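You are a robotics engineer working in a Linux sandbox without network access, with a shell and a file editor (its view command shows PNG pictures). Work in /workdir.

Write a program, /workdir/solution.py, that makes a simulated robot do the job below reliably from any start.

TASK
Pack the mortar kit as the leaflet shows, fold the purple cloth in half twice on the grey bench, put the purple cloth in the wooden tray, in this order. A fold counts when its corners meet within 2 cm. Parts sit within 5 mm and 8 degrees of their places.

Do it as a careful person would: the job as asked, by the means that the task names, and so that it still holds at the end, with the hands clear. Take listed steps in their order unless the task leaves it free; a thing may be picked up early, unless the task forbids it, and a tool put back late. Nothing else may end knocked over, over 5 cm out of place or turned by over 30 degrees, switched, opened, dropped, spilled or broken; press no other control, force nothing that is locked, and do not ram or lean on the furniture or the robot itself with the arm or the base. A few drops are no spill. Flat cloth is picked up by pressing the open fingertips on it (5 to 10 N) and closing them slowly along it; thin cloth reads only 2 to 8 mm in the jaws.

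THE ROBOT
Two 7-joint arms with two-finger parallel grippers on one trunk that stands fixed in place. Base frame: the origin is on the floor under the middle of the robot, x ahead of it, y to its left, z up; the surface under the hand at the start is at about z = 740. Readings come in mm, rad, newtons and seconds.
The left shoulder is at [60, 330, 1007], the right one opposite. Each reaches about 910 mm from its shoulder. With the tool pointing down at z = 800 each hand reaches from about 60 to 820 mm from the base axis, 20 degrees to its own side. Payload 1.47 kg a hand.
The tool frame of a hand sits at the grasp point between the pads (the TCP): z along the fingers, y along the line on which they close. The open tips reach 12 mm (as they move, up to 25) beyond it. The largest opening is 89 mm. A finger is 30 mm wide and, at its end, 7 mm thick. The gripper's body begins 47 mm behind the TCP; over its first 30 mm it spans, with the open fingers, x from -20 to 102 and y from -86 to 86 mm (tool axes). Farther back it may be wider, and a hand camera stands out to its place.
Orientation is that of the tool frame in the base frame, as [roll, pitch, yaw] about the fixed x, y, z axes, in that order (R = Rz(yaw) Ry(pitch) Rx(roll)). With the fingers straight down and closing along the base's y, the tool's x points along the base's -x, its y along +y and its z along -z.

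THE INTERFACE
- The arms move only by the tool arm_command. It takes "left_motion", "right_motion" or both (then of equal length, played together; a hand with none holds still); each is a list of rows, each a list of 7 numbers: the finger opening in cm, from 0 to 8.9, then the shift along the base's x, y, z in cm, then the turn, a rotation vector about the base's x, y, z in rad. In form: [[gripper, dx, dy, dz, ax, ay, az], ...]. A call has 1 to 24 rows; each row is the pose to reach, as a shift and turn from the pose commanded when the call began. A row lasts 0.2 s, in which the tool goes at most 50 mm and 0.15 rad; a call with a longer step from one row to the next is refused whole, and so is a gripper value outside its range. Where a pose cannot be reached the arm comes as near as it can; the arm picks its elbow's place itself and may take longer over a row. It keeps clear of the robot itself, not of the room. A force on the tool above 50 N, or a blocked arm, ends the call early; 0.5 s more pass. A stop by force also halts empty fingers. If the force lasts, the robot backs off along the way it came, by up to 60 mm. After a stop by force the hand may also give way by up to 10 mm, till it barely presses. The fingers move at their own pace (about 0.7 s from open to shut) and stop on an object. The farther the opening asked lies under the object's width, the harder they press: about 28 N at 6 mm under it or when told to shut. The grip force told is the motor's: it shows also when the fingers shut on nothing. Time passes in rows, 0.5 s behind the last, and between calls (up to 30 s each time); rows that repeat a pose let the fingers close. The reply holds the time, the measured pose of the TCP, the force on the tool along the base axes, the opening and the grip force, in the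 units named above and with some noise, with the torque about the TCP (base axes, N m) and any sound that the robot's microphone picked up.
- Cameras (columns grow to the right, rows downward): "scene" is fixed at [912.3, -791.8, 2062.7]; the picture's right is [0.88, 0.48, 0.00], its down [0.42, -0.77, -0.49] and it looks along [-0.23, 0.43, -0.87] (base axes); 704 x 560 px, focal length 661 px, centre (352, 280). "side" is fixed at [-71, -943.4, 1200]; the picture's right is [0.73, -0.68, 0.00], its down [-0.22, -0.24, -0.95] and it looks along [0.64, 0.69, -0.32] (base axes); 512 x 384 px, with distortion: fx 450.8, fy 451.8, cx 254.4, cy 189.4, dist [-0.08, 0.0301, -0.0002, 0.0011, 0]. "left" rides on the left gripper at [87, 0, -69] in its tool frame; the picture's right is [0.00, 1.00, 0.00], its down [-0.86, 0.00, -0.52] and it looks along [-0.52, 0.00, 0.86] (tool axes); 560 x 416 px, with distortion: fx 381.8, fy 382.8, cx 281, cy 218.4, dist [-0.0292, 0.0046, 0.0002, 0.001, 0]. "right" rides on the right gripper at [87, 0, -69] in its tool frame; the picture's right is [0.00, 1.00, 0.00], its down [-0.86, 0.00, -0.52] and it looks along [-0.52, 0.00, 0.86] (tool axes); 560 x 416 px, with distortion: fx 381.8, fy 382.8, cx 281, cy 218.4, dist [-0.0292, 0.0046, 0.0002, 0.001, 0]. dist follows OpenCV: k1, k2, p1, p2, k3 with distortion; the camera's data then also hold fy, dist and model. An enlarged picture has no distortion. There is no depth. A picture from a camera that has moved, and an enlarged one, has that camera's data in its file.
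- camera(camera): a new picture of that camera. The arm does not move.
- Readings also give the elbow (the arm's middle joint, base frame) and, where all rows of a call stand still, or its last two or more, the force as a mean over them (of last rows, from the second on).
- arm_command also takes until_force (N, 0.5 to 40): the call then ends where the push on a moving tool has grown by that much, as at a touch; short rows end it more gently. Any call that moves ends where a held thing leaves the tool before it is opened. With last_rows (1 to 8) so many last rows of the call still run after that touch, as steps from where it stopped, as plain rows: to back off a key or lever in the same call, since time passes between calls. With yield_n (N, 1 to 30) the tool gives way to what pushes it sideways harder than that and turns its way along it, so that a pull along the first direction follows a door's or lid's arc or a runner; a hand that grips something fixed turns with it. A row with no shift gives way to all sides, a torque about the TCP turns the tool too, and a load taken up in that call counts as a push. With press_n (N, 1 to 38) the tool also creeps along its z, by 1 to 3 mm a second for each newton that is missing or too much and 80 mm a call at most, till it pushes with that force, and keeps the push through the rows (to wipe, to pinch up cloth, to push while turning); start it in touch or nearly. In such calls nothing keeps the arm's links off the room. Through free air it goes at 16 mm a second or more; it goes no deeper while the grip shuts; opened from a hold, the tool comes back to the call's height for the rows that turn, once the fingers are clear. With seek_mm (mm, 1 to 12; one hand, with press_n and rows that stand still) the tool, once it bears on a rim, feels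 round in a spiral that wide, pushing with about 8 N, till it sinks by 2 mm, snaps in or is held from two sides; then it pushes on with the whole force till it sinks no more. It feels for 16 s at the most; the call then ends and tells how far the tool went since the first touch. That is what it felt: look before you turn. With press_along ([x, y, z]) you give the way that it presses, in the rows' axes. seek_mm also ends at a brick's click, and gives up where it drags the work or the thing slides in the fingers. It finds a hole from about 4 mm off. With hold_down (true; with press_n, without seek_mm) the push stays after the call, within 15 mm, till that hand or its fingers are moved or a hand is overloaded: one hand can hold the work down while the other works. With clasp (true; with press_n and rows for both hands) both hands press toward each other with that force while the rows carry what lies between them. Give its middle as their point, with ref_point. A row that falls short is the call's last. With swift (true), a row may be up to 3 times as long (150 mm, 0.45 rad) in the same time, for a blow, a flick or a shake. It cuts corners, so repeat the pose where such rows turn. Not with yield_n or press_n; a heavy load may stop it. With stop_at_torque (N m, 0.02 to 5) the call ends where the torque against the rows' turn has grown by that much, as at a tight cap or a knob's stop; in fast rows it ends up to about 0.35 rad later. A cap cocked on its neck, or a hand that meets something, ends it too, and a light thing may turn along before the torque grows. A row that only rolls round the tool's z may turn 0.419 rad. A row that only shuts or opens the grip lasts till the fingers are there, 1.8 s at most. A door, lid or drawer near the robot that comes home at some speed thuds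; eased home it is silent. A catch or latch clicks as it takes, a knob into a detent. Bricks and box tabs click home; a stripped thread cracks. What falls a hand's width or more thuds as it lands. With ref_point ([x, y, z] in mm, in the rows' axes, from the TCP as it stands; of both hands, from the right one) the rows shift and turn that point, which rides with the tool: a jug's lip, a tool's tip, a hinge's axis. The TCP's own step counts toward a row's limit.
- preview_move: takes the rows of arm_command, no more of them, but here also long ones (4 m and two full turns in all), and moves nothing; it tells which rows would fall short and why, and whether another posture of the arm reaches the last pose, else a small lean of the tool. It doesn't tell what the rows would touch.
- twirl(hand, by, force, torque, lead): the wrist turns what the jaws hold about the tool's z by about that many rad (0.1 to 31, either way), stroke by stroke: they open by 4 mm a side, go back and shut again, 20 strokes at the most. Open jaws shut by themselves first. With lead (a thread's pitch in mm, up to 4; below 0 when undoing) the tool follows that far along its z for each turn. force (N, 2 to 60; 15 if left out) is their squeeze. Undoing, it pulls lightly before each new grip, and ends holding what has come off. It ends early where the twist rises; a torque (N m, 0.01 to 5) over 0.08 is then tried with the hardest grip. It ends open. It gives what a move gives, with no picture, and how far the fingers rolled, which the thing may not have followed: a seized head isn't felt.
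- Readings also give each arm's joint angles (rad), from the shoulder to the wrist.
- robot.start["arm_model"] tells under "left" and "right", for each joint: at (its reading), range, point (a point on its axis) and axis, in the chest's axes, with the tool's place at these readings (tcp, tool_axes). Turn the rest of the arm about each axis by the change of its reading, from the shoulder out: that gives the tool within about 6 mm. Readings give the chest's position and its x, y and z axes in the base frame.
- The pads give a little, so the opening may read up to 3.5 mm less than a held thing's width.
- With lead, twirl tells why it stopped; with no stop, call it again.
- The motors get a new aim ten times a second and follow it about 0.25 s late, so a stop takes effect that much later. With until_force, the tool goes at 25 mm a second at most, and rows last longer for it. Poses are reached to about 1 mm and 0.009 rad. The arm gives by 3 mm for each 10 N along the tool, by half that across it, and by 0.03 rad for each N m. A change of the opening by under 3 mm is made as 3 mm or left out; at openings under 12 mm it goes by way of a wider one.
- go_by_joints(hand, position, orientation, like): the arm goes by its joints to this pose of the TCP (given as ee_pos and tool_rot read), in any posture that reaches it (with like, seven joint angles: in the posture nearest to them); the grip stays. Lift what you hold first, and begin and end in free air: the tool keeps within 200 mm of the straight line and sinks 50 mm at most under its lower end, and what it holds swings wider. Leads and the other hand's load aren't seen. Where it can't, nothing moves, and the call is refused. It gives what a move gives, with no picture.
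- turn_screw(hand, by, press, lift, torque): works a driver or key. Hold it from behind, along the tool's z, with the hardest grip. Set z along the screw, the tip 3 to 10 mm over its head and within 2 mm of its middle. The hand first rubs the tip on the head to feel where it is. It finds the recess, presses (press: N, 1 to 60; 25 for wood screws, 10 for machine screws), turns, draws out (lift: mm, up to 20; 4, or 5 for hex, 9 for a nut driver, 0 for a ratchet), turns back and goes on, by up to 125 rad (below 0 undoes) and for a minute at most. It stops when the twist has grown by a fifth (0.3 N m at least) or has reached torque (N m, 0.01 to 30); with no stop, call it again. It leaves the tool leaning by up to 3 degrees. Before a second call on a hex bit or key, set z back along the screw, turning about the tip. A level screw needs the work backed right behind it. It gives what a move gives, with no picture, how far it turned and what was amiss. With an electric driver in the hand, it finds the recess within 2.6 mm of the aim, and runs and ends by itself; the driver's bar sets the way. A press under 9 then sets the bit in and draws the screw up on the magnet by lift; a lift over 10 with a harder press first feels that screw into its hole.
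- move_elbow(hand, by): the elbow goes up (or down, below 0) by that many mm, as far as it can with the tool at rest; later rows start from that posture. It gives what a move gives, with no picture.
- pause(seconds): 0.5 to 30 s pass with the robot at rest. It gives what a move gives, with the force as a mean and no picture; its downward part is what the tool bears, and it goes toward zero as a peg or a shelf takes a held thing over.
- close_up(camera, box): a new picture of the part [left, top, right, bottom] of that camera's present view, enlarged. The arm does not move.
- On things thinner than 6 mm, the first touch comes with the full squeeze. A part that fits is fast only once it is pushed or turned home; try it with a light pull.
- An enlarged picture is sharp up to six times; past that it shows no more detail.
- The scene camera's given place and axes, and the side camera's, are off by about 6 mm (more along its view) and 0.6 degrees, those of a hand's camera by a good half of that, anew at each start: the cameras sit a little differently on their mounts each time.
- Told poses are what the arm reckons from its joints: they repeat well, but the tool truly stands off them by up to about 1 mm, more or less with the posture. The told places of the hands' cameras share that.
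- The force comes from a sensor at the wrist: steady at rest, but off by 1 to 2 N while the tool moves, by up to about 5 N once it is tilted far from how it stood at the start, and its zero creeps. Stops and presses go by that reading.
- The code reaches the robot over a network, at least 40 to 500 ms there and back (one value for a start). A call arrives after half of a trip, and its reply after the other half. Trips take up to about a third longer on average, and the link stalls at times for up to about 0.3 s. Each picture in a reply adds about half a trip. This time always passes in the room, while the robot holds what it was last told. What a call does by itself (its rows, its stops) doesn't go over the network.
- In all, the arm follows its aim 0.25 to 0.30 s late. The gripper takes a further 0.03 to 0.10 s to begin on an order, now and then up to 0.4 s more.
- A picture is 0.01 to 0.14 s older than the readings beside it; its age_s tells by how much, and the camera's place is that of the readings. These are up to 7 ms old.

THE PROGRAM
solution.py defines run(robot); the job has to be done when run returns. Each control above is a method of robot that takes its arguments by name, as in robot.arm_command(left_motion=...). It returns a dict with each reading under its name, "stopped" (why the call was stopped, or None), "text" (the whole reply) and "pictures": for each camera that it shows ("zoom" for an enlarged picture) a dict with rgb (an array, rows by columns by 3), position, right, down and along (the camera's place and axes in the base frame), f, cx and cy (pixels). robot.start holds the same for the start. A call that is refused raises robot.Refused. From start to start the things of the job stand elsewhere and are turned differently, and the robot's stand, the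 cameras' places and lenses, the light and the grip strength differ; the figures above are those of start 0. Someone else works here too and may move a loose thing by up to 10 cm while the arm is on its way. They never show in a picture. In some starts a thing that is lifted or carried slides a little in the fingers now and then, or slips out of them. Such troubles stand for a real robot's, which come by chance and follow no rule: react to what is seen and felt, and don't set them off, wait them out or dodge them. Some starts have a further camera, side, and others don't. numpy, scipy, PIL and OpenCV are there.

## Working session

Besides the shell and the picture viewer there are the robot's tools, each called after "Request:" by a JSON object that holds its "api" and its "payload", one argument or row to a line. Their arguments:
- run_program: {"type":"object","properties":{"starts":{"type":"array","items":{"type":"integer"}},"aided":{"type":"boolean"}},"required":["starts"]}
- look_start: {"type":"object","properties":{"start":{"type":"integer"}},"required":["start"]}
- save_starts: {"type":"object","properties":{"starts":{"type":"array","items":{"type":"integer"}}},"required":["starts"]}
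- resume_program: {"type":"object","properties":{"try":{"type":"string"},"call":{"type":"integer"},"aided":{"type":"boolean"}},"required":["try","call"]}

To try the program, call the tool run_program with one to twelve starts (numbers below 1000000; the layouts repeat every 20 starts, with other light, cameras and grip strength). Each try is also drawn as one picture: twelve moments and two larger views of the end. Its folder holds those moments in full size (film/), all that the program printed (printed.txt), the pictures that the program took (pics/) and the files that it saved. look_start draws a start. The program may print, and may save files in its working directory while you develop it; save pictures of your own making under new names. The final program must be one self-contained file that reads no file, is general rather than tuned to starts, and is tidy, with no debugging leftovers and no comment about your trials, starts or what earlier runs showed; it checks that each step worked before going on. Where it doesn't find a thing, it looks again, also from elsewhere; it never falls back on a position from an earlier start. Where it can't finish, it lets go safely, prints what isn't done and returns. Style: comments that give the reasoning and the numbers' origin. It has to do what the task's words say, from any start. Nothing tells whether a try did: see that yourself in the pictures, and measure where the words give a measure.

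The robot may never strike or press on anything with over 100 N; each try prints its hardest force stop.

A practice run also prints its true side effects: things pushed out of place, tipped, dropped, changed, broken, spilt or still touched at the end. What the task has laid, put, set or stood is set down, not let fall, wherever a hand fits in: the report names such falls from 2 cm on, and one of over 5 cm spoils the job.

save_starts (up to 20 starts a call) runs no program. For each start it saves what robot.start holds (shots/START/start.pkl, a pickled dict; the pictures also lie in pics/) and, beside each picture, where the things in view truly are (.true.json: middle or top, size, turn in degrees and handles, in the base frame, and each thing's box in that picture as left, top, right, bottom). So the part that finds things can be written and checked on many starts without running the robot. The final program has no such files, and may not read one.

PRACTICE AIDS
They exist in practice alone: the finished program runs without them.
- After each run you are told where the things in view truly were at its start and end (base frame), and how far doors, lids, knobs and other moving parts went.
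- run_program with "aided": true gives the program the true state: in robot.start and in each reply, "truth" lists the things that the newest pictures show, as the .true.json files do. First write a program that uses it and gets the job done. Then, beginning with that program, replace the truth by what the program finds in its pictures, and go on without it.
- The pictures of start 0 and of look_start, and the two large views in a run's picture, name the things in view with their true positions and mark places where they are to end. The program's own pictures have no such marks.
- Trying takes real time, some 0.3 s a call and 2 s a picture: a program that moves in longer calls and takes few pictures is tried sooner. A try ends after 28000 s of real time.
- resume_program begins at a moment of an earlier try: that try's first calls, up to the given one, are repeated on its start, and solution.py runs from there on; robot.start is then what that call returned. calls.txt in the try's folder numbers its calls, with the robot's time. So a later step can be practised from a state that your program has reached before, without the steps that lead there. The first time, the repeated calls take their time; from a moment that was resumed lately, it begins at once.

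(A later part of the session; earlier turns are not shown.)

```bash
cd /workdir && ls && wc -l src/*.py dev/*.py exp/*.py
```

```text
dev
exp
my
pics
queue.txt
runs
shots
solution.py
src
start0
    48 src/a_head.py
   150 src/b_arms.py
   125 src/c_view.py
    78 src/d_calib.py
   185 src/e_shapes.py
   107 src/f_things.py
   109 src/g_scene.py
   253 src/h_kit.py
    15 dev/c1.py
    41 dev/hooks.py
    54 dev/k1.py
     4 dev/k2.py
    30 dev/lib.py
    30 dev/tune.py
    97 exp/base.py
    88 exp/cl.py
    14 exp/e1.py
    31 exp/e10.py
    16 exp/e11.py
    22 exp/e12.py
    14 exp/e13.py
    47 exp/e14.py
    49 exp/e15.py
    71 exp/e16.py
    34 exp/e17.py
    25 exp/e18.py
    36 exp/e19.py
    27 exp/e2.py
    33 exp/e3.py
    10 exp/e4.py
    22 exp/e5.py
    14 exp/e6.py
    13 exp/e7.py
    12 exp/e8.py
    13 exp/e9.py
    32 exp/f2.py
    45 exp/ml.py
     3 exp/v20.py
  1997 total
```

```bash
cd /workdir && cat src/a_head.py src/b_arms.py src/c_view.py
```

```text
"""Pack the mortar kit, fold the purple cloth twice and lay it in the wooden tray.

Lengths are in mm and angles in degrees, in the base frame, unless a name says otherwise.
Everything is found with the two hand cameras, which first calibrate themselves on the
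bench.  The left hand packs the kit; both hands fold and carry the cloth.
"""
from collections import namedtuple

import cv2
import numpy as np
from scipy import ndimage, optimize
from scipy.spatial.transform import Rotation as Rot

BENCH = 740.0                       # height of the bench top, from the robot's description
UP = np.array([0.0, 0.0, 1.0])
SHOULDER = {"left": np.array([60.0, 330.0, 1007.0]), "right": np.array([60.0, -330.0, 1007.0])}


class GiveUp(Exception):
    """A step cannot be finished; the text says why."""


def unit(v):
    return np.asarray(v, float) / max(np.linalg.norm(v), 1e-9)


def heading(angle):
    """The level unit vector at this azimuth."""
    return np.array([np.cos(np.radians(angle)), np.sin(np.radians(angle)), 0.0])


def azimuth(v):
    return float(np.degrees(np.arctan2(v[1], v[0])))


def wrap(angle, about=0.0, period=360.0):
    """The equivalent of an angle that is nearest to `about`."""
    return about + (angle - about + period / 2) % period - period / 2


def spin(angle):
    return Rot.from_euler("z", angle, degrees=True)


def at_height(p, z):
    return np.array([p[0], p[1], z], float)


# ---------------------------------------------------------------------------- arms
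# A hand's pose is seven numbers: the place of the shut fingertips (x, y, z), the azimuth of
# the gripper's camera side, the lean (by how many degrees the fingers point toward +x and
# toward +y) and the opening.

TIP = np.array([0.0, 0.0, 25.0])    # the shut fingertips lie this far beyond the TCP
REACH = 690.0                       # level reach from the shoulder, 30 short of a straight elbow
WRIST_RANGE = 155.0                 # the last joint turns +-175 degrees; keep a margin


def tip_short(opening):
    """The fingers swing on links, so open tips end this much short of shut ones (touched off)."""
    return 25.0 - np.interp(opening, [0, 11, 20, 30, 45, 60, 75, 89],
                            [24.3, 25, 25.2, 25, 23.6, 21.4, 17, 12.2])


def tool_rotation(yaw, lean_x=0.0, lean_y=0.0):
    down = Rot.from_euler("x", 180, degrees=True)
    return Rot.from_rotvec([lean_y, -lean_x, 0], degrees=True) * spin(yaw) * down


def pose(p, yaw, opening, lean=(0.0, 0.0)):
    return np.r_[p, yaw, lean[:2], opening].astype(float)


def bearing(hand, p):
    return azimuth(np.asarray(p)[:2] - SHOULDER[hand][:2])


def in_reach(hand, p):
    """The point itself, or the nearest one that the hand reaches pointing down."""
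    d = np.asarray(p, float)[:2] - SHOULDER[hand][:2]
    return at_height(SHOULDER[hand][:2] + unit(d) * np.clip(np.linalg.norm(d), 190, REACH), p[2])


def between(a, b, step=45.0, rows=1):
    """Rows from pose a (left out) to pose b, within a row's limits of 50 mm and 0.15 rad."""
    turn = np.linalg.norm(b[3:6] - a[3:6])
    way = np.linalg.norm(b[:3] - a[:3]) + np.radians(np.linalg.norm(b[4:6] - a[4:6])) * TIP[2]
    return list(np.linspace(a, b, max(rows, int(way / step) + 1, int(turn / 7.5) + 1) + 1)[1:])


class Arms:
    """Moves the hands by absolute poses and keeps the latest readings."""

    def __init__(self, robot):
        self.robot = robot
        self.state = robot.start
        self.camera = {hand: Camera() for hand in SHOULDER}
        self.opening = {hand: 89.0 for hand in SHOULDER}        # as last ordered
        self.aim = {hand: None for hand in SHOULDER}            # ordered pose, where it is known

    def rotation(self, hand):
        return Rot.from_euler("xyz", self.state[hand + "_tool_rot"])

    def tip(self, hand):
        return np.array(self.state[hand + "_ee_pos"]) + self.rotation(hand).apply(TIP)

    def width(self, hand):
        return float(self.state[hand + "_gripper_width"])

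    def measured(self, hand):
        fingers = self.rotation(hand).apply(UP)
        lean = unit(fingers[:2]) * np.degrees(np.arccos(np.clip(-fingers[2], -1, 1)))
        upright = Rot.from_rotvec([lean[1], -lean[0], 0], degrees=True).inv() * self.rotation(hand)
        # The last joint tells which of the yaw's equivalents the wrist is really at.
        roll = np.degrees(self.state[hand + "_joint angles"][6]) * (1 if hand == "left" else -1)
        yaw = wrap(azimuth(upright.apply([1, 0, 0])), roll + bearing(hand, self.tip(hand)))
        return pose(self.tip(hand), yaw, self.opening[hand], lean)

    def now(self, hand):
        """The pose that the next rows start from."""
        return self.measured(hand) if self.aim[hand] is None else self.aim[hand].copy()

    def play(self, paths, **options):
        """Run rows of poses (hand -> rows).  Returns why the arm stopped early, or None."""
        count = max(len(rows) for rows in paths.values())
        for first in range(0, count, 24):
            motion, last = {}, {}
            for hand, rows in paths.items():
                start = self.now(hand)
                turn0 = tool_rotation(*start[3:6])
                motion[hand + "_motion"] = []
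                for i in range(first, min(first + 24, count)):
                    last[hand] = np.array(rows[min(i, len(rows) - 1)], float)
                    turn = tool_rotation(*last[hand][3:6])
                    shift = last[hand][:3] - turn.apply(TIP) - start[:3] + turn0.apply(TIP)
                    motion[hand + "_motion"].append([float(np.clip(last[hand][6] / 10, 0, 8.9)),
                                                     *(shift / 10), *(turn * turn0.inv()).as_rotvec()])
            self.state = self.robot.arm_command(**motion, **options)
            why = self.state["stopped"]
            for hand, row in last.items():
                self.opening[hand] = row[6]
                miss = np.linalg.norm(self.tip(hand) - row[:3])
                # After a stop or a press the robot has chosen its own aim: go by the readings.
                self.aim[hand] = None if why or options or miss > 12 else row
                if miss > 12 and not why and not options:
                    why = "fell short"
            if why:
                return why
        return None

    def target(self, hand, to=None, by=(0, 0, 0), yaw=None, lean=None, opening=None):
        """The present pose with some of its parts replaced."""
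        a = self.now(hand)
        return pose((a[:3] if to is None else to) + np.asarray(by, float), a[3] if yaw is None else yaw,
                    a[6] if opening is None else opening, a[4:6] if lean is None else lean)

    def go(self, goals, step=45.0, rows=1, **options):
        """Move the hands (hand -> pose) in straight lines, together."""
        rows = max(len(between(self.now(h), goal, step, rows)) for h, goal in goals.items())
        return self.play({h: between(self.now(h), goal, step, rows) for h, goal in goals.items()}, **options)

    def move(self, hand, step=45.0, rows=1, **parts):
        return self.go({hand: self.target(hand, **parts)}, step, rows)

    def through(self, hand, goals, step=45.0):
        """Move one hand through several poses in as few calls as possible."""
        stations = [self.now(hand)] + list(goals)
        return self.play({hand: [row for a, b in zip(stations, stations[1:]) for row in between(a, b, step)]})

    def touch(self, hand, depth=20.0, force=3.0):
        """Lower the hand slowly till it meets something.  Returns whether it did."""
        return bool(self.go({hand: self.target(hand, by=-UP * depth)}, step=2.0, until_force=force))

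    def settle(self, hand, p, yaw):
        """Go to an upright pose with the elbow above the line from shoulder to wrist.

        The arm picks its own elbow during rows and can wander to a joint's limit.  This plane
        posture is far from all of them.  The link lengths are those of the arm model.
        """
        side = 1 if hand == "left" else -1
        d = np.asarray(p) + TIP - SHOULDER[hand]
        out, up = np.hypot(d[0], d[1]) - 76.0, d[2] + 247.0
        span, upper, fore = np.hypot(out, up), 297.7, 351.2
        j2 = np.pi / 2 - np.arctan2(up, out) - 0.177 - np.arccos(
            np.clip((upper ** 2 + span ** 2 - fore ** 2) / (2 * upper * span), -1, 1))
        j4 = 3.541 - np.arccos(np.clip((upper ** 2 + fore ** 2 - span ** 2) / (2 * upper * fore), -1, 1))
        swing = np.radians(bearing(hand, p))
        like = [-side * swing, j2, 0.0, j4, 0.0, np.pi - j2 - j4, side * (np.radians(yaw) - swing)]
        self.state = self.robot.go_by_joints(
            hand=hand, position=[float(v) for v in p + TIP], like=[float(v) for v in like],
            orientation=[float(v) for v in tool_rotation(yaw).as_euler("xyz")])
        self.aim[hand] = None

    def look(self, hand):
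        picture = self.robot.camera(camera=hand)["pictures"][hand]
        return View(picture, self.camera[hand], self.tip(hand), self.rotation(hand), self.width(hand))


# ---------------------------------------------------------------------------- pictures

def blur(image, sigma):
    return cv2.GaussianBlur(image.astype(np.float32), (0, 0), sigma)


def tint(rgb):
    """Redness and blueness, log(R/G) and log(B/G), which shade hardly changes."""
    log = np.log(rgb + 8)
    return log[..., 0] - log[..., 1], log[..., 2] - log[..., 1]


def edge_tensor(rgb, sigma):
    """Products (rows-rows, rows-columns, columns-columns) of the colour gradient.

    Logarithms make it independent of the light.  Hue counts double, as shadows change it little.
    """
    log = np.log(blur(rgb, sigma) + 15)
    mean = log.mean(axis=2, keepdims=True)
    down, right = np.gradient((mean + 2 * (log - mean)) * sigma / np.sqrt(3), axis=(0, 1))
    return np.dstack([(down * down).sum(2), (down * right).sum(2), (right * right).sum(2)]).astype(np.float32)


def saturate(strength):
    """An edge's worth from 0 to 1; a step of a fifth in brightness gets half marks."""
    return strength / (strength + 0.08)


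class Grid:
    """Level cells between two corners; rows run along x, columns along y."""

    def __init__(self, low, high, step):
        self.low, self.step = np.array(low[:2], float), step
        self.shape = tuple(int(n) + 1 for n in (np.array(high[:2]) - self.low) / step)

    def place(self, cells, z):
        xy = self.low + self.step * np.asarray(cells, float)
        return np.concatenate([xy, np.full(xy.shape[:-1] + (1,), z)], -1)

    def points(self, z):
        return self.place(np.moveaxis(np.indices(self.shape), 0, -1), z)

    def cell(self, points):
        return (np.asarray(points, float)[..., :2] - self.low) / self.step


class Camera:
    """What has been learnt about a hand's camera."""

    def __init__(self):
        self.mount = np.zeros(6)    # shift (mm) and turn (rad) from the told place, in its own axes
        self.white = np.ones(3)     # the colour in which it shows the grey bench


class View:
    """A hand camera's picture with its geometry."""

    def __init__(self, picture, camera, tip, rotation, width):
        self.raw = np.asarray(picture["rgb"]).astype(np.float32)
        self.told_place = np.array(picture["position"], float)
        self.told_axes = np.column_stack([picture["right"], picture["down"], picture["along"]])
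        self.focal = np.array([picture["f"], picture.get("fy", picture["f"])], float)
        self.centre = np.array([picture["cx"], picture["cy"]], float)
        self.lens = np.array(picture.get("dist", np.zeros(5)), float)
        self.tip, self.rotation, self.width = tip, rotation, width
        self.correct(camera)

    def remount(self, mount):
        self.place = self.told_place + self.told_axes @ mount[:3]
        self.axes = self.told_axes @ Rot.from_rotvec(mount[3:]).as_matrix()

    def correct(self, camera):
        self.remount(camera.mount)
        self.rgb = (self.raw / camera.white).astype(np.float32)
        self.tensors = {}
        # The pixels that the fingers do not hide; a finger is 30 wide and thickens from 7.
        outline = np.array([(15, -1, 0), (15, 8, 0), (-15, -1, 0), (-15, 8, 0), (15, 16, -22),
                            (-15, -1, -60), (15, -1, -60), (15, 22, -60)], float)
        fingers = [self.tip + self.rotation.apply(
            (outline + [0, self.width / 2, -tip_short(self.width)]) * [1, side, 1]) for side in (-1, 1)]
        self.free = np.ones(self.raw.shape[:2], np.uint8)
        self.hide(fingers)

    def hide(self, solids):
        """Disregard what these convex solids cover."""
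        for solid in solids:
            hull = cv2.convexHull(self.project(solid).astype(np.int32))
            cv2.fillConvexPoly(self.free, hull, 0)
            cv2.polylines(self.free, [hull], True, 0, 5)
        self.tensors = {}

    def project(self, points):
        c = (np.asarray(points, float) - self.place) @ self.axes
        # Clipping keeps points far outside the view from folding back in through the lens terms.
        x, y = np.moveaxis(np.clip(c[..., :2] / np.maximum(c[..., 2:], 1.0), -1.6, 1.6), -1, 0)
        k1, k2, p1, p2, k3 = self.lens
        r2 = x * x + y * y
        radial = 1 + r2 * (k1 + r2 * (k2 + r2 * k3))
        bent = np.stack([x * radial + 2 * p1 * x * y + p2 * (r2 + 2 * x * x),
                         y * radial + p1 * (r2 + 2 * y * y) + 2 * p2 * x * y], -1)
        return bent * self.focal + self.centre

    def lift(self, pixels, z):
        """The points at height z that these pixels show."""
        matrix = np.array([[self.focal[0], 0, self.centre[0]], [0, self.focal[1], self.centre[1]], [0, 0, 1]])
        flat = cv2.undistortPoints(np.asarray(pixels, float).reshape(-1, 1, 2), matrix, self.lens)[:, 0]
        rays = np.c_[flat, np.ones(len(flat))] @ self.axes.T
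        return self.place + rays * ((z - self.place[2]) / rays[:, 2])[:, None]

    def edges(self, sigma):
        if sigma not in self.tensors:
            self.tensors[sigma] = edge_tensor(self.rgb, sigma)
            self.tensors[sigma][self.free == 0] = np.nan
        return self.tensors[sigma]

    def chart(self, grid, z):
        """The picture redrawn on a level grid at height z, and the cells that it shows well."""
        points, height = grid.points(z), self.place[2] - z
        pixels = self.project(points).astype(np.float32)
        seen = cv2.remap(self.free, pixels, None, cv2.INTER_NEAREST, borderValue=0) > 0
        seen &= np.linalg.norm(points - self.place, axis=2) < 1.7 * height
        smooth = blur(self.rgb, 0.3 * grid.step * self.focal[0] / height)
        return cv2.remap(smooth, pixels, None, cv2.INTER_LINEAR, borderMode=cv2.BORDER_REPLICATE), seen
```

```bash
cd /workdir && cat src/d_calib.py src/e_shapes.py src/f_things.py
```

```text
# ---------------------------------------------------------------------------- calibration
# A hand camera sits some 3.5 mm and 0.35 degrees off its told place, more than the parts'
# clearance.  The bench's grain must look the same from every pose, which gives the error.

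def bench_colour(views):
    """The commonest greyish colour in views of the bench, scaled to leave green as it is."""
    charts = [view.chart(Grid((300, -600), (750, 560), 5.0), BENCH) for view in views]
    tints = np.column_stack(tint(np.concatenate([rgb[seen] for rgb, seen in charts])))
    counts, *edges = np.histogram2d(*tints.T, bins=40, range=[[-0.4, 0.4]] * 2)
    peak = np.unravel_index(blur(counts, 1).argmax(), counts.shape)
    near = np.linalg.norm(tints - [edges[0][peak[0]], edges[1][peak[1]]], axis=1) < 0.08
    red, blue = np.median(tints[near], axis=0)
    return np.exp([red, 0, blue])


def grain_matches(views, search):
    """Pixels that show the same spot of the bench: (view, pixel, view, pixel, weight) tuples."""
    grid, half = Grid((200, -700), (900, 700), 1.25), 14
    charts = []
    for view in views:
        rgb, seen = view.chart(grid, BENCH)
        # Only the bench is both grey and flat; parts, cloth and board stand above it.
        smooth = blur(rgb, 2) + 5
        grey = (smooth.max(2) < 1.25 * smooth.min(2)) & (smooth.min(2) > 25)
        light = np.log(rgb.mean(2) + 10)
        window = np.ones((2 * half + 1,) * 2, np.uint8)
        charts.append((blur(light, 1) - blur(light, 6),
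                       cv2.erode((seen & grey).astype(np.uint8), window, borderValue=0) > 0))
    matches, wide = [], half + search
    for i, (first, good_first) in enumerate(charts):
        for j, (second, good_second) in enumerate(charts[:i]):
            both = np.zeros(grid.shape, bool)
            both[wide:-wide:half, wide:-wide:half] = (good_first & good_second)[wide:-wide:half, wide:-wide:half]
            found = []
            for r, c in np.argwhere(both):
                fit = cv2.matchTemplate(second[r - wide:r + wide + 1, c - wide:c + wide + 1],
                                        first[r - half:r + half + 1, c - half:c + half + 1], cv2.TM_CCOEFF_NORMED)
                u, v = np.unravel_index(fit.argmax(), fit.shape)
                if fit[u, v] < 0.75 or not (0 < u < 2 * search and 0 < v < 2 * search):
                    continue
                # A parabola through the peak gives its place and how sharp it is each way.
                s = fit[u - 1:u + 2, v - 1:v + 2].astype(float)
                cross = (s[0, 2] + s[2, 0] - s[0, 0] - s[2, 2]) / 4
                curve = np.array([[2 * s[1, 1] - s[0, 1] - s[2, 1], cross], [cross, 2 * s[1, 1] - s[1, 0] - s[1, 2]]])
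                if np.linalg.eigvalsh(curve)[0] > 0.004:
                    peak = np.linalg.solve(curve, [(s[2, 1] - s[0, 1]) / 2, (s[1, 2] - s[1, 0]) / 2])
                    found.append(((r, c), (r + u - search, c + v - search) + peak,
                                  np.linalg.cholesky(curve / np.trace(curve))))
            if len(found) >= 5:
                here, there, weight = map(np.array, zip(*found))
                matches.append((views[i], views[i].project(grid.place(here, BENCH)),
                                views[j], views[j].project(grid.place(there, BENCH)), weight))
    return matches


def calibrate(camera, views):
    """Learn a camera's colour cast and mounting error from views at different turns of the wrist."""
    spread = np.array([3.5] * 3 + [0.006] * 3)

    def misfit(mount):
        for view in views:
            view.remount(mount * spread)
        gaps = [np.einsum("ni,nij->nj", (a.lift(p, BENCH) - b.lift(q, BENCH))[:, :2], weight)
                for a, p, b, q, weight in matches]
        return np.r_[np.concatenate(gaps).ravel(), 0.15 * mount]

    camera.white = camera.white * bench_colour(views)
    for search, scale in ((10, 1.5), (3, 0.3)):
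        for view in views:
            view.correct(camera)
        matches = grain_matches(views, search)
        if sum(len(match[1]) for match in matches) >= 40:
            camera.mount = spread * optimize.least_squares(
                misfit, camera.mount / spread, loss="cauchy", f_scale=scale).x
    for view in views:
        view.correct(camera)


# ---------------------------------------------------------------------------- shapes
# Things are located by laying their known outlines over a picture's edges.  The sizes were
# measured in calibrated pictures.  A shape's origin is the middle of its underside.

def ring(radius, z, at=(0.0, 0.0)):
    turns = np.linspace(0, 2 * np.pi, 49)
    return np.c_[at[0] + radius * np.cos(turns), at[1] + radius * np.sin(turns), np.full(49, z)]


def drum(radius, low, high):
    return np.r_[ring(radius, low), ring(radius, high)]


def contour(profile, z, at=(0.0, 0.0)):
    """The closed outline of something symmetric about its length, from (x, half width) pairs."""
    side = np.array(profile, float)
    loop = np.r_[side, side[::-1] * [1, -1], side[:1]] + at
    return np.c_[loop, np.full(len(loop), z)]


def block(profile, low, high):
    return np.r_[contour(profile, low), contour(profile, high)]


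def octagonal(profile):
    """A stretch of the pestle, from (x, half width across the flats) pairs."""
    turns = np.radians(22.5 + 45 * np.arange(8))
    return np.array([(x, 1.082 * r * np.cos(t), 11 + 1.082 * r * np.sin(t)) for x, r in profile for t in turns])


def dotted(line, spacing):
    """Evenly spaced points on a line, and its direction at each."""
    way = np.r_[0, np.cumsum(np.linalg.norm(np.diff(line, axis=0), axis=1) + 1e-6)]
    stops = np.arange(spacing / 2, way[-1], spacing)
    leg = np.searchsorted(way, stops) - 1
    along = (line[leg + 1] - line[leg]) / (way[leg + 1] - way[leg])[:, None]
    return line[leg] + along * (stops - way[leg])[:, None], along


class Shape:
    """A rigid thing's looks.

    plan: level outlines, the outermost first, by which it is spotted from afar.
    solids: convex pieces, which show their common silhouette.
    lines: edges that show from anywhere above.
    colour(redness, blueness): whether a pixel may belong to it.
    period: the turn after which it looks the same; 0 for a round thing.
    end_colours: the colours that the two ends of a long thing must have, the lower x first.
    """

    def __init__(self, plan, solids, lines, colour, period, end_colours=()):
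        self.plan, self.solids, self.lines, self.colour, self.period = plan, solids, lines, colour, period
        self.height = np.concatenate(solids + lines)[:, 2].max()
        self.radius = np.linalg.norm(plan[0][:, :2], axis=1).max()
        cells = Grid(plan[0].min(0), plan[0].max(0), 4.0).points(plan[0][0, 2]).reshape(-1, 3)
        border = plan[0][:, :2].astype(np.float32)
        self.inside = cells[[cv2.pointPolygonTest(border, (x, y), True) > 2 for x, y, _ in cells]]
        self.patches = [(self.inside, colour)] + [(self.inside[side * self.inside[:, 0] > 34], end_colour)
                                                  for side, end_colour in zip((-1, 1), end_colours) if end_colour]

    def outline(self, view, place, turn, spacing=2.0):
        """Points on the visible edges, and the edges' directions, in the shape's own axes."""
        strokes, hulls = [dotted(line, spacing) for line in self.lines], []
        for solid in self.solids:
            pixels = view.project(place + turn.apply(solid)).astype(np.float32)
            order = cv2.convexHull(pixels, returnPoints=False)[:, 0]
            hulls.append((pixels[order], solid[np.r_[order, order[0]]]))
        for own, (_, border) in enumerate(hulls):
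            points, along = dotted(border, spacing)
            keep = np.ones(len(points), bool)
            for other, _ in hulls[:own] + hulls[own + 1:]:
                keep &= np.array([cv2.pointPolygonTest(other, (u, v), True)
                                  for u, v in view.project(place + turn.apply(points))]) < -0.5
            strokes.append((points[keep], along[keep]))
        return tuple(np.concatenate(column) for column in zip(*strokes))

    def colour_share(self, views, place, turn):
        """How much of the worst patch has the right colour, as far as the views show it."""
        shares = []
        for points, colour in self.patches:
            marks = []
            for view in views:
                pixels = view.project(place + turn.apply(points)).astype(np.float32)[None]
                shown = cv2.remap(view.free, pixels, None, cv2.INTER_NEAREST, borderValue=0) > 0
                marks += list(colour(*tint(cv2.remap(view.rgb, pixels, None, cv2.INTER_LINEAR)[shown])))
            if len(marks) >= 5:
                shares.append(np.mean(marks))
        return float(min(shares, default=0.0))


def spot(shape, views, grid, base, count=3):
    """The likeliest places and turns of a shape that stands at height base, by template matching."""
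    maps, cover = np.zeros(grid.shape + (3,), np.float32), np.zeros(grid.shape + (1,), np.float32)
    for view in views:
        rgb, seen = view.chart(grid, base + shape.plan[0][0, 2])
        seen = ndimage.binary_erosion(seen, iterations=2)[..., None]
        xx, xy, yy = np.moveaxis(edge_tensor(rgb, 1), -1, 0)
        size = np.hypot(xx - yy, 2 * xy) + 1e-9
        worth = saturate(np.sqrt(size)) / size
        # An edge's normal is held as the cosine and sine of twice its angle, so its sign is of no account.
        maps += seen * np.dstack([(xx - yy) * worth, 2 * xy * worth, shape.colour(*tint(rgb))])
        cover += seen
    maps = cv2.split(maps / np.maximum(cover, 1))
    half = int(shape.radius / grid.step) + 2
    points, along = (np.concatenate(column) for column in zip(*[dotted(line, 1.0) for line in shape.plan]))

    def correlate(image, where, weights):
        kernel = np.zeros((2 * half + 1,) * 2, np.float32)
        np.add.at(kernel, tuple(np.round(where[:, :2].T / grid.step).astype(int) + half), weights / len(where))
        return cv2.filter2D(image, -1, kernel, borderType=cv2.BORDER_CONSTANT)

    best, best_yaw = np.zeros(grid.shape), np.zeros(grid.shape)
    # From one turn to the next the shape's far end moves by three cells.
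    for yaw in np.arange(0, max(shape.period, 1), np.degrees(3 * grid.step / shape.radius)):
        where, angle = spin(yaw).apply(points), 2 * (np.arctan2(along[:, 1], along[:, 0]) + np.radians(yaw))
        edges = correlate(maps[0], where, -np.cos(angle)) + correlate(maps[1], where, -np.sin(angle))
        score = edges * correlate(maps[2], spin(yaw).apply(shape.inside), 1.0)
        best_yaw[score > best] = yaw
        best = np.maximum(best, score)
    peaks = np.argwhere((best == ndimage.maximum_filter(best, 9)) & (best > 0.05))
    peaks = sorted(map(tuple, peaks), key=lambda cell: -best[cell])[:count]
    return [(grid.place(cell, base), best_yaw[cell]) for cell in peaks]


def edge_support(view, points, directions, sigma):
    """How clearly (0 to 1) an edge runs through each point; NaN where the view cannot tell."""
    pixels = view.project(points)
    along = view.project(points + 0.5 * directions) - pixels
    along /= np.linalg.norm(along, axis=-1, keepdims=True) + 1e-9
    tensor = cv2.remap(view.edges(sigma), pixels.reshape(-1, points.shape[-2], 2).astype(np.float32), None,
                       cv2.INTER_LINEAR, borderValue=(np.nan,) * 3).reshape(pixels.shape[:-1] + (3,))
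    yy, xy, xx = np.moveaxis(tensor, -1, 0)
    u, v = along[..., 0], along[..., 1]
    across = np.sqrt(np.maximum(xx * v * v - 2 * xy * u * v + yy * u * u, 0))
    lengthwise = np.sqrt(np.maximum(xx * u * u + 2 * xy * u * v + yy * v * v, 0))
    return saturate(np.maximum(across - lengthwise, 0))


def fit(shape, views, posed, ranges):
    """Search the pose that puts a shape's outline on the edges in the views.

    posed(q) gives the shape's place and turn for the unknowns q, which are searched from
    -range to +range; a unit of each should move the outline by about 1 mm.
    Returns the unknowns and the mean support of the outline.
    """
    ranges = np.array(ranges, float)

    def outlines(q, spacing):
        found = [(view, *shape.outline(view, *posed(q), spacing)) for view in views]
        return [entry for entry in found if len(entry[1])]

    def support(trials, edges, width):
        poses = [posed(q) for q in trials]
        places = np.array([place for place, _ in poses])[:, None]
        turns = np.array([turn.as_matrix().T for _, turn in poses])
        marks = [np.full((len(trials), 1), np.nan)]
        for view, points, directions in edges:
            scale = view.focal[0] / np.linalg.norm(places[0] - view.place)
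            sigma = max(1, int(round(width * scale)))
            marks.append(edge_support(view, places + points @ turns, directions @ turns, sigma))
        return np.concatenate(marks, axis=1)

    def score(trials, edges, width):
        # What cannot be seen counts as middling; of equal poses the one nearest the guess wins.
        return np.nan_to_num(support(trials, edges, width), nan=0.25).mean(1) - 1e-4 * np.abs(trials).sum(1)

    # A grid of at most about 1500 poses on blurred edges, then a climb on sharper and sharper ones.
    step = max(1.5, (np.prod(2 * ranges + 1) / 1500) ** (1 / len(ranges)))
    axes = [np.linspace(-r, r, 2 * int(np.ceil(r / step)) + 1) for r in ranges]
    trials = np.stack(np.meshgrid(*axes), -1).reshape(-1, len(ranges))
    q = trials[score(trials, outlines(0 * ranges, 4.0), step / 2).argmax()]
    moves = np.stack(np.meshgrid(*[[0, -1, 1]] * len(ranges)), -1).reshape(-1, len(ranges)) * (ranges > 0)
    while step > 0.15:
        step /= 2
        edges = outlines(q, 2.0)
        for _ in range(4):
            best = score(q + moves * step, edges, step / 2).argmax()
            q = q + moves[best] * step
            if best == 0:
                break
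    marks = support([q], edges, 0)[0]
    seen = np.isfinite(marks)
    return q, float(marks[seen].mean()) if seen.sum() > min(80, 0.25 * len(marks) / len(views)) else 0.0


# ---------------------------------------------------------------------------- the things
# Long parts lie along their own x, with the handle toward +x.  The board's x runs toward the
# pockets' handle ends and its y from the scoop's pocket toward the pestle's.  Colours are
# redness and blueness against the grey bench, with wide margins round the measured ones.

def brass(red, blue):       # measured (0.23, -0.9); paler in a highlight, duller in deep shade
    return (blue < -0.3) & (red > -0.05) & (red < -0.55 * blue)


def orange(red, blue):      # the cover (0.27, -0.45)
    return (red > 0.17) & (red < 0.42) & (blue < -0.2) & (blue > -0.65)


def pale_wood(red, blue):   # the scoop (0.15, -0.3) and the tray (0.18, -0.31)
    return (red > 0.05) & (red < 0.27) & (blue < -0.14) & (blue > -0.58)


def steel(red, blue):       # the sieve (0, -0.09)
    return (np.abs(red) < 0.09) & (blue < 0.15) & (blue > -0.3)


def blue_paint(red, blue):  # the end of the brush's handle (-0.39, 0.44)
    return (red < -0.06) & (blue > 0.12)


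def brush_colour(red, blue):    # with pale wood, a yellowish ferrule and bristles
    return ((red > -0.08) & (red < 0.2) & (blue < -0.06) & (blue > -0.65)) | blue_paint(red, blue)


def board_colour(red, blue):    # brown (0.3, -0.31) with green floors (-0.21, -0.15)
    return ((red > 0.2) & (blue < -0.12) & (blue > -0.52)) | ((red < -0.12) & (blue < 0))


BOARD_TOP = 28.0
PESTLE_HEAD = np.array([(20, 7.3), (36.5, 11), (48, 11), (52.3, 8.7), (55, 2)])
BRUSH_TOP = [(-11, 21), (-3.5, 21), (9.5, 9), (53.5, 9)]
BRUSH_PAINT_EDGE = np.array([(31.5, -9, 13.5), (31.5, 9, 13.5)])
SCOOP_HOLLOW = contour([(-48, 12), (-13, 12), (-6, 8), (-4.5, 0)], 17)[:-1]
BOARD_LINES = [
    contour([(-106.3, 88), (106.3, 88)], BOARD_TOP),
    ring(30.7, BOARD_TOP, (-66.6, 49.6)),
    contour([(-57.1, 13.2), (57.1, 13.2)], BOARD_TOP, (37.5, 52.6)),
    contour([(-57.3, 22.3), (9.2, 22.3), (9.2, 10.7), (57.3, 10.7)], BOARD_TOP, (8.0, -9.3)),
    contour([(-51.7, 16.7), (1.7, 16.7), (1.7, 8.7), (51.7, 8.7)], BOARD_TOP, (17.5, -62.3))]
TRAY_RIM = [(-130, 104), (-127, 110), (-121, 112.5), (121, 112.5), (127, 110), (130, 104)]
SHAPES = {
    "board": Shape(BOARD_LINES, [], BOARD_LINES, board_colour, 360),
    "tray": Shape([contour(TRAY_RIM, 28)], [block(TRAY_RIM, 0, 28)], [], pale_wood, 180),
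    "mortar": Shape([ring(28, 45), ring(23, 45)], [drum(28, 1, 45)], [ring(28, 45), ring(23.3, 45)], brass, 0),
    "sieve": Shape([ring(28, 28), ring(18.5, 28)], [drum(28, 13, 28)],
                   [ring(28, 28), ring(19.3, 28), ring(18, 26.5)], steel, 0),
    "cover": Shape([ring(28, 12)], [drum(28, 7, 12.5)], [ring(7, 29)], orange, 0),
    "pestle": Shape([contour(np.r_[PESTLE_HEAD[::-1] * [-1, 1], PESTLE_HEAD], 11)],
                    [octagonal(PESTLE_HEAD), octagonal(PESTLE_HEAD * [-1, 1]), octagonal([(-21, 7.3), (21, 7.3)])],
                    [], brass, 180),
    "brush": Shape([contour([(-53.5, 14.5), (-11, 15), *BRUSH_TOP], 11)],
                   [block([(9, 9), (53.5, 9)], 1, 13), block(BRUSH_TOP[:3], 0, 14),
                    block([(-53.5, 14.5), (-10, 15)], 2, 12)], [contour(BRUSH_TOP, 14), BRUSH_PAINT_EDGE],
                   brush_colour, 360, (None, blue_paint)),
    "scoop": Shape([contour([(-49, 15), (0, 15), (0, 7), (50, 7)], 12)],
                   [block([(-49, 15), (0, 15)], 2, 16), block([(-1, 7), (50, 7)], 2, 13)],
                   [SCOOP_HOLLOW], pale_wood, 360, (pale_wood, pale_wood)),
}


class Thing:
    """Where a thing stands, and how well that fits the pictures."""

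    def __init__(self, name, place, yaw, score=1.0):
        self.name, self.shape, self.place, self.yaw, self.score = name, SHAPES[name], place, yaw, score

    def world(self, points):
        return self.place + spin(self.yaw).apply(points)

    def own(self, points):
        return spin(-self.yaw).apply(points - self.place)

    def covers(self, point, margin=0.0):
        border = self.shape.plan[0][:, :2].astype(np.float32)
        return cv2.pointPolygonTest(border, tuple(self.own(point)[:2]), True) > -margin

    def top_points(self):
        """Points all over its footprint, at the height of its top."""
        points = np.r_[self.shape.inside, dotted(self.shape.plan[0], 4.0)[0]]
        points[:, 2] = self.shape.height
        return self.world(points)

    def refitted(self, views, reach, rise=0.0):
        """The best pose in the views within reach of this one; rise frees the height as well."""
        degrees = np.degrees(1 / self.shape.radius)

        def posed(q):
            return self.place + q[:3], spin(self.yaw + q[3] * degrees)

        q, score = fit(self.shape, views, posed, [reach, reach, rise, reach if self.shape.period else 0])
        share = self.shape.colour_share(views, *posed(q))
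        return Thing(self.name, self.place + q[:3], self.yaw + q[3] * degrees, score * min(1.0, share / 0.6))


def candidates(name, views, low, high, base=BENCH):
    """Fitted poses of a thing between two corners, the best first."""
    shape = SHAPES[name]
    grid = Grid(np.array(low[:2]) - shape.radius, np.array(high[:2]) + shape.radius, 2.0 if shape.radius < 80 else 3.0)
    found = [Thing(name, place, yaw).refitted(views, 4.0) for place, yaw in spot(shape, views, grid, base)]
    return sorted(found, key=lambda thing: -thing.score)
```

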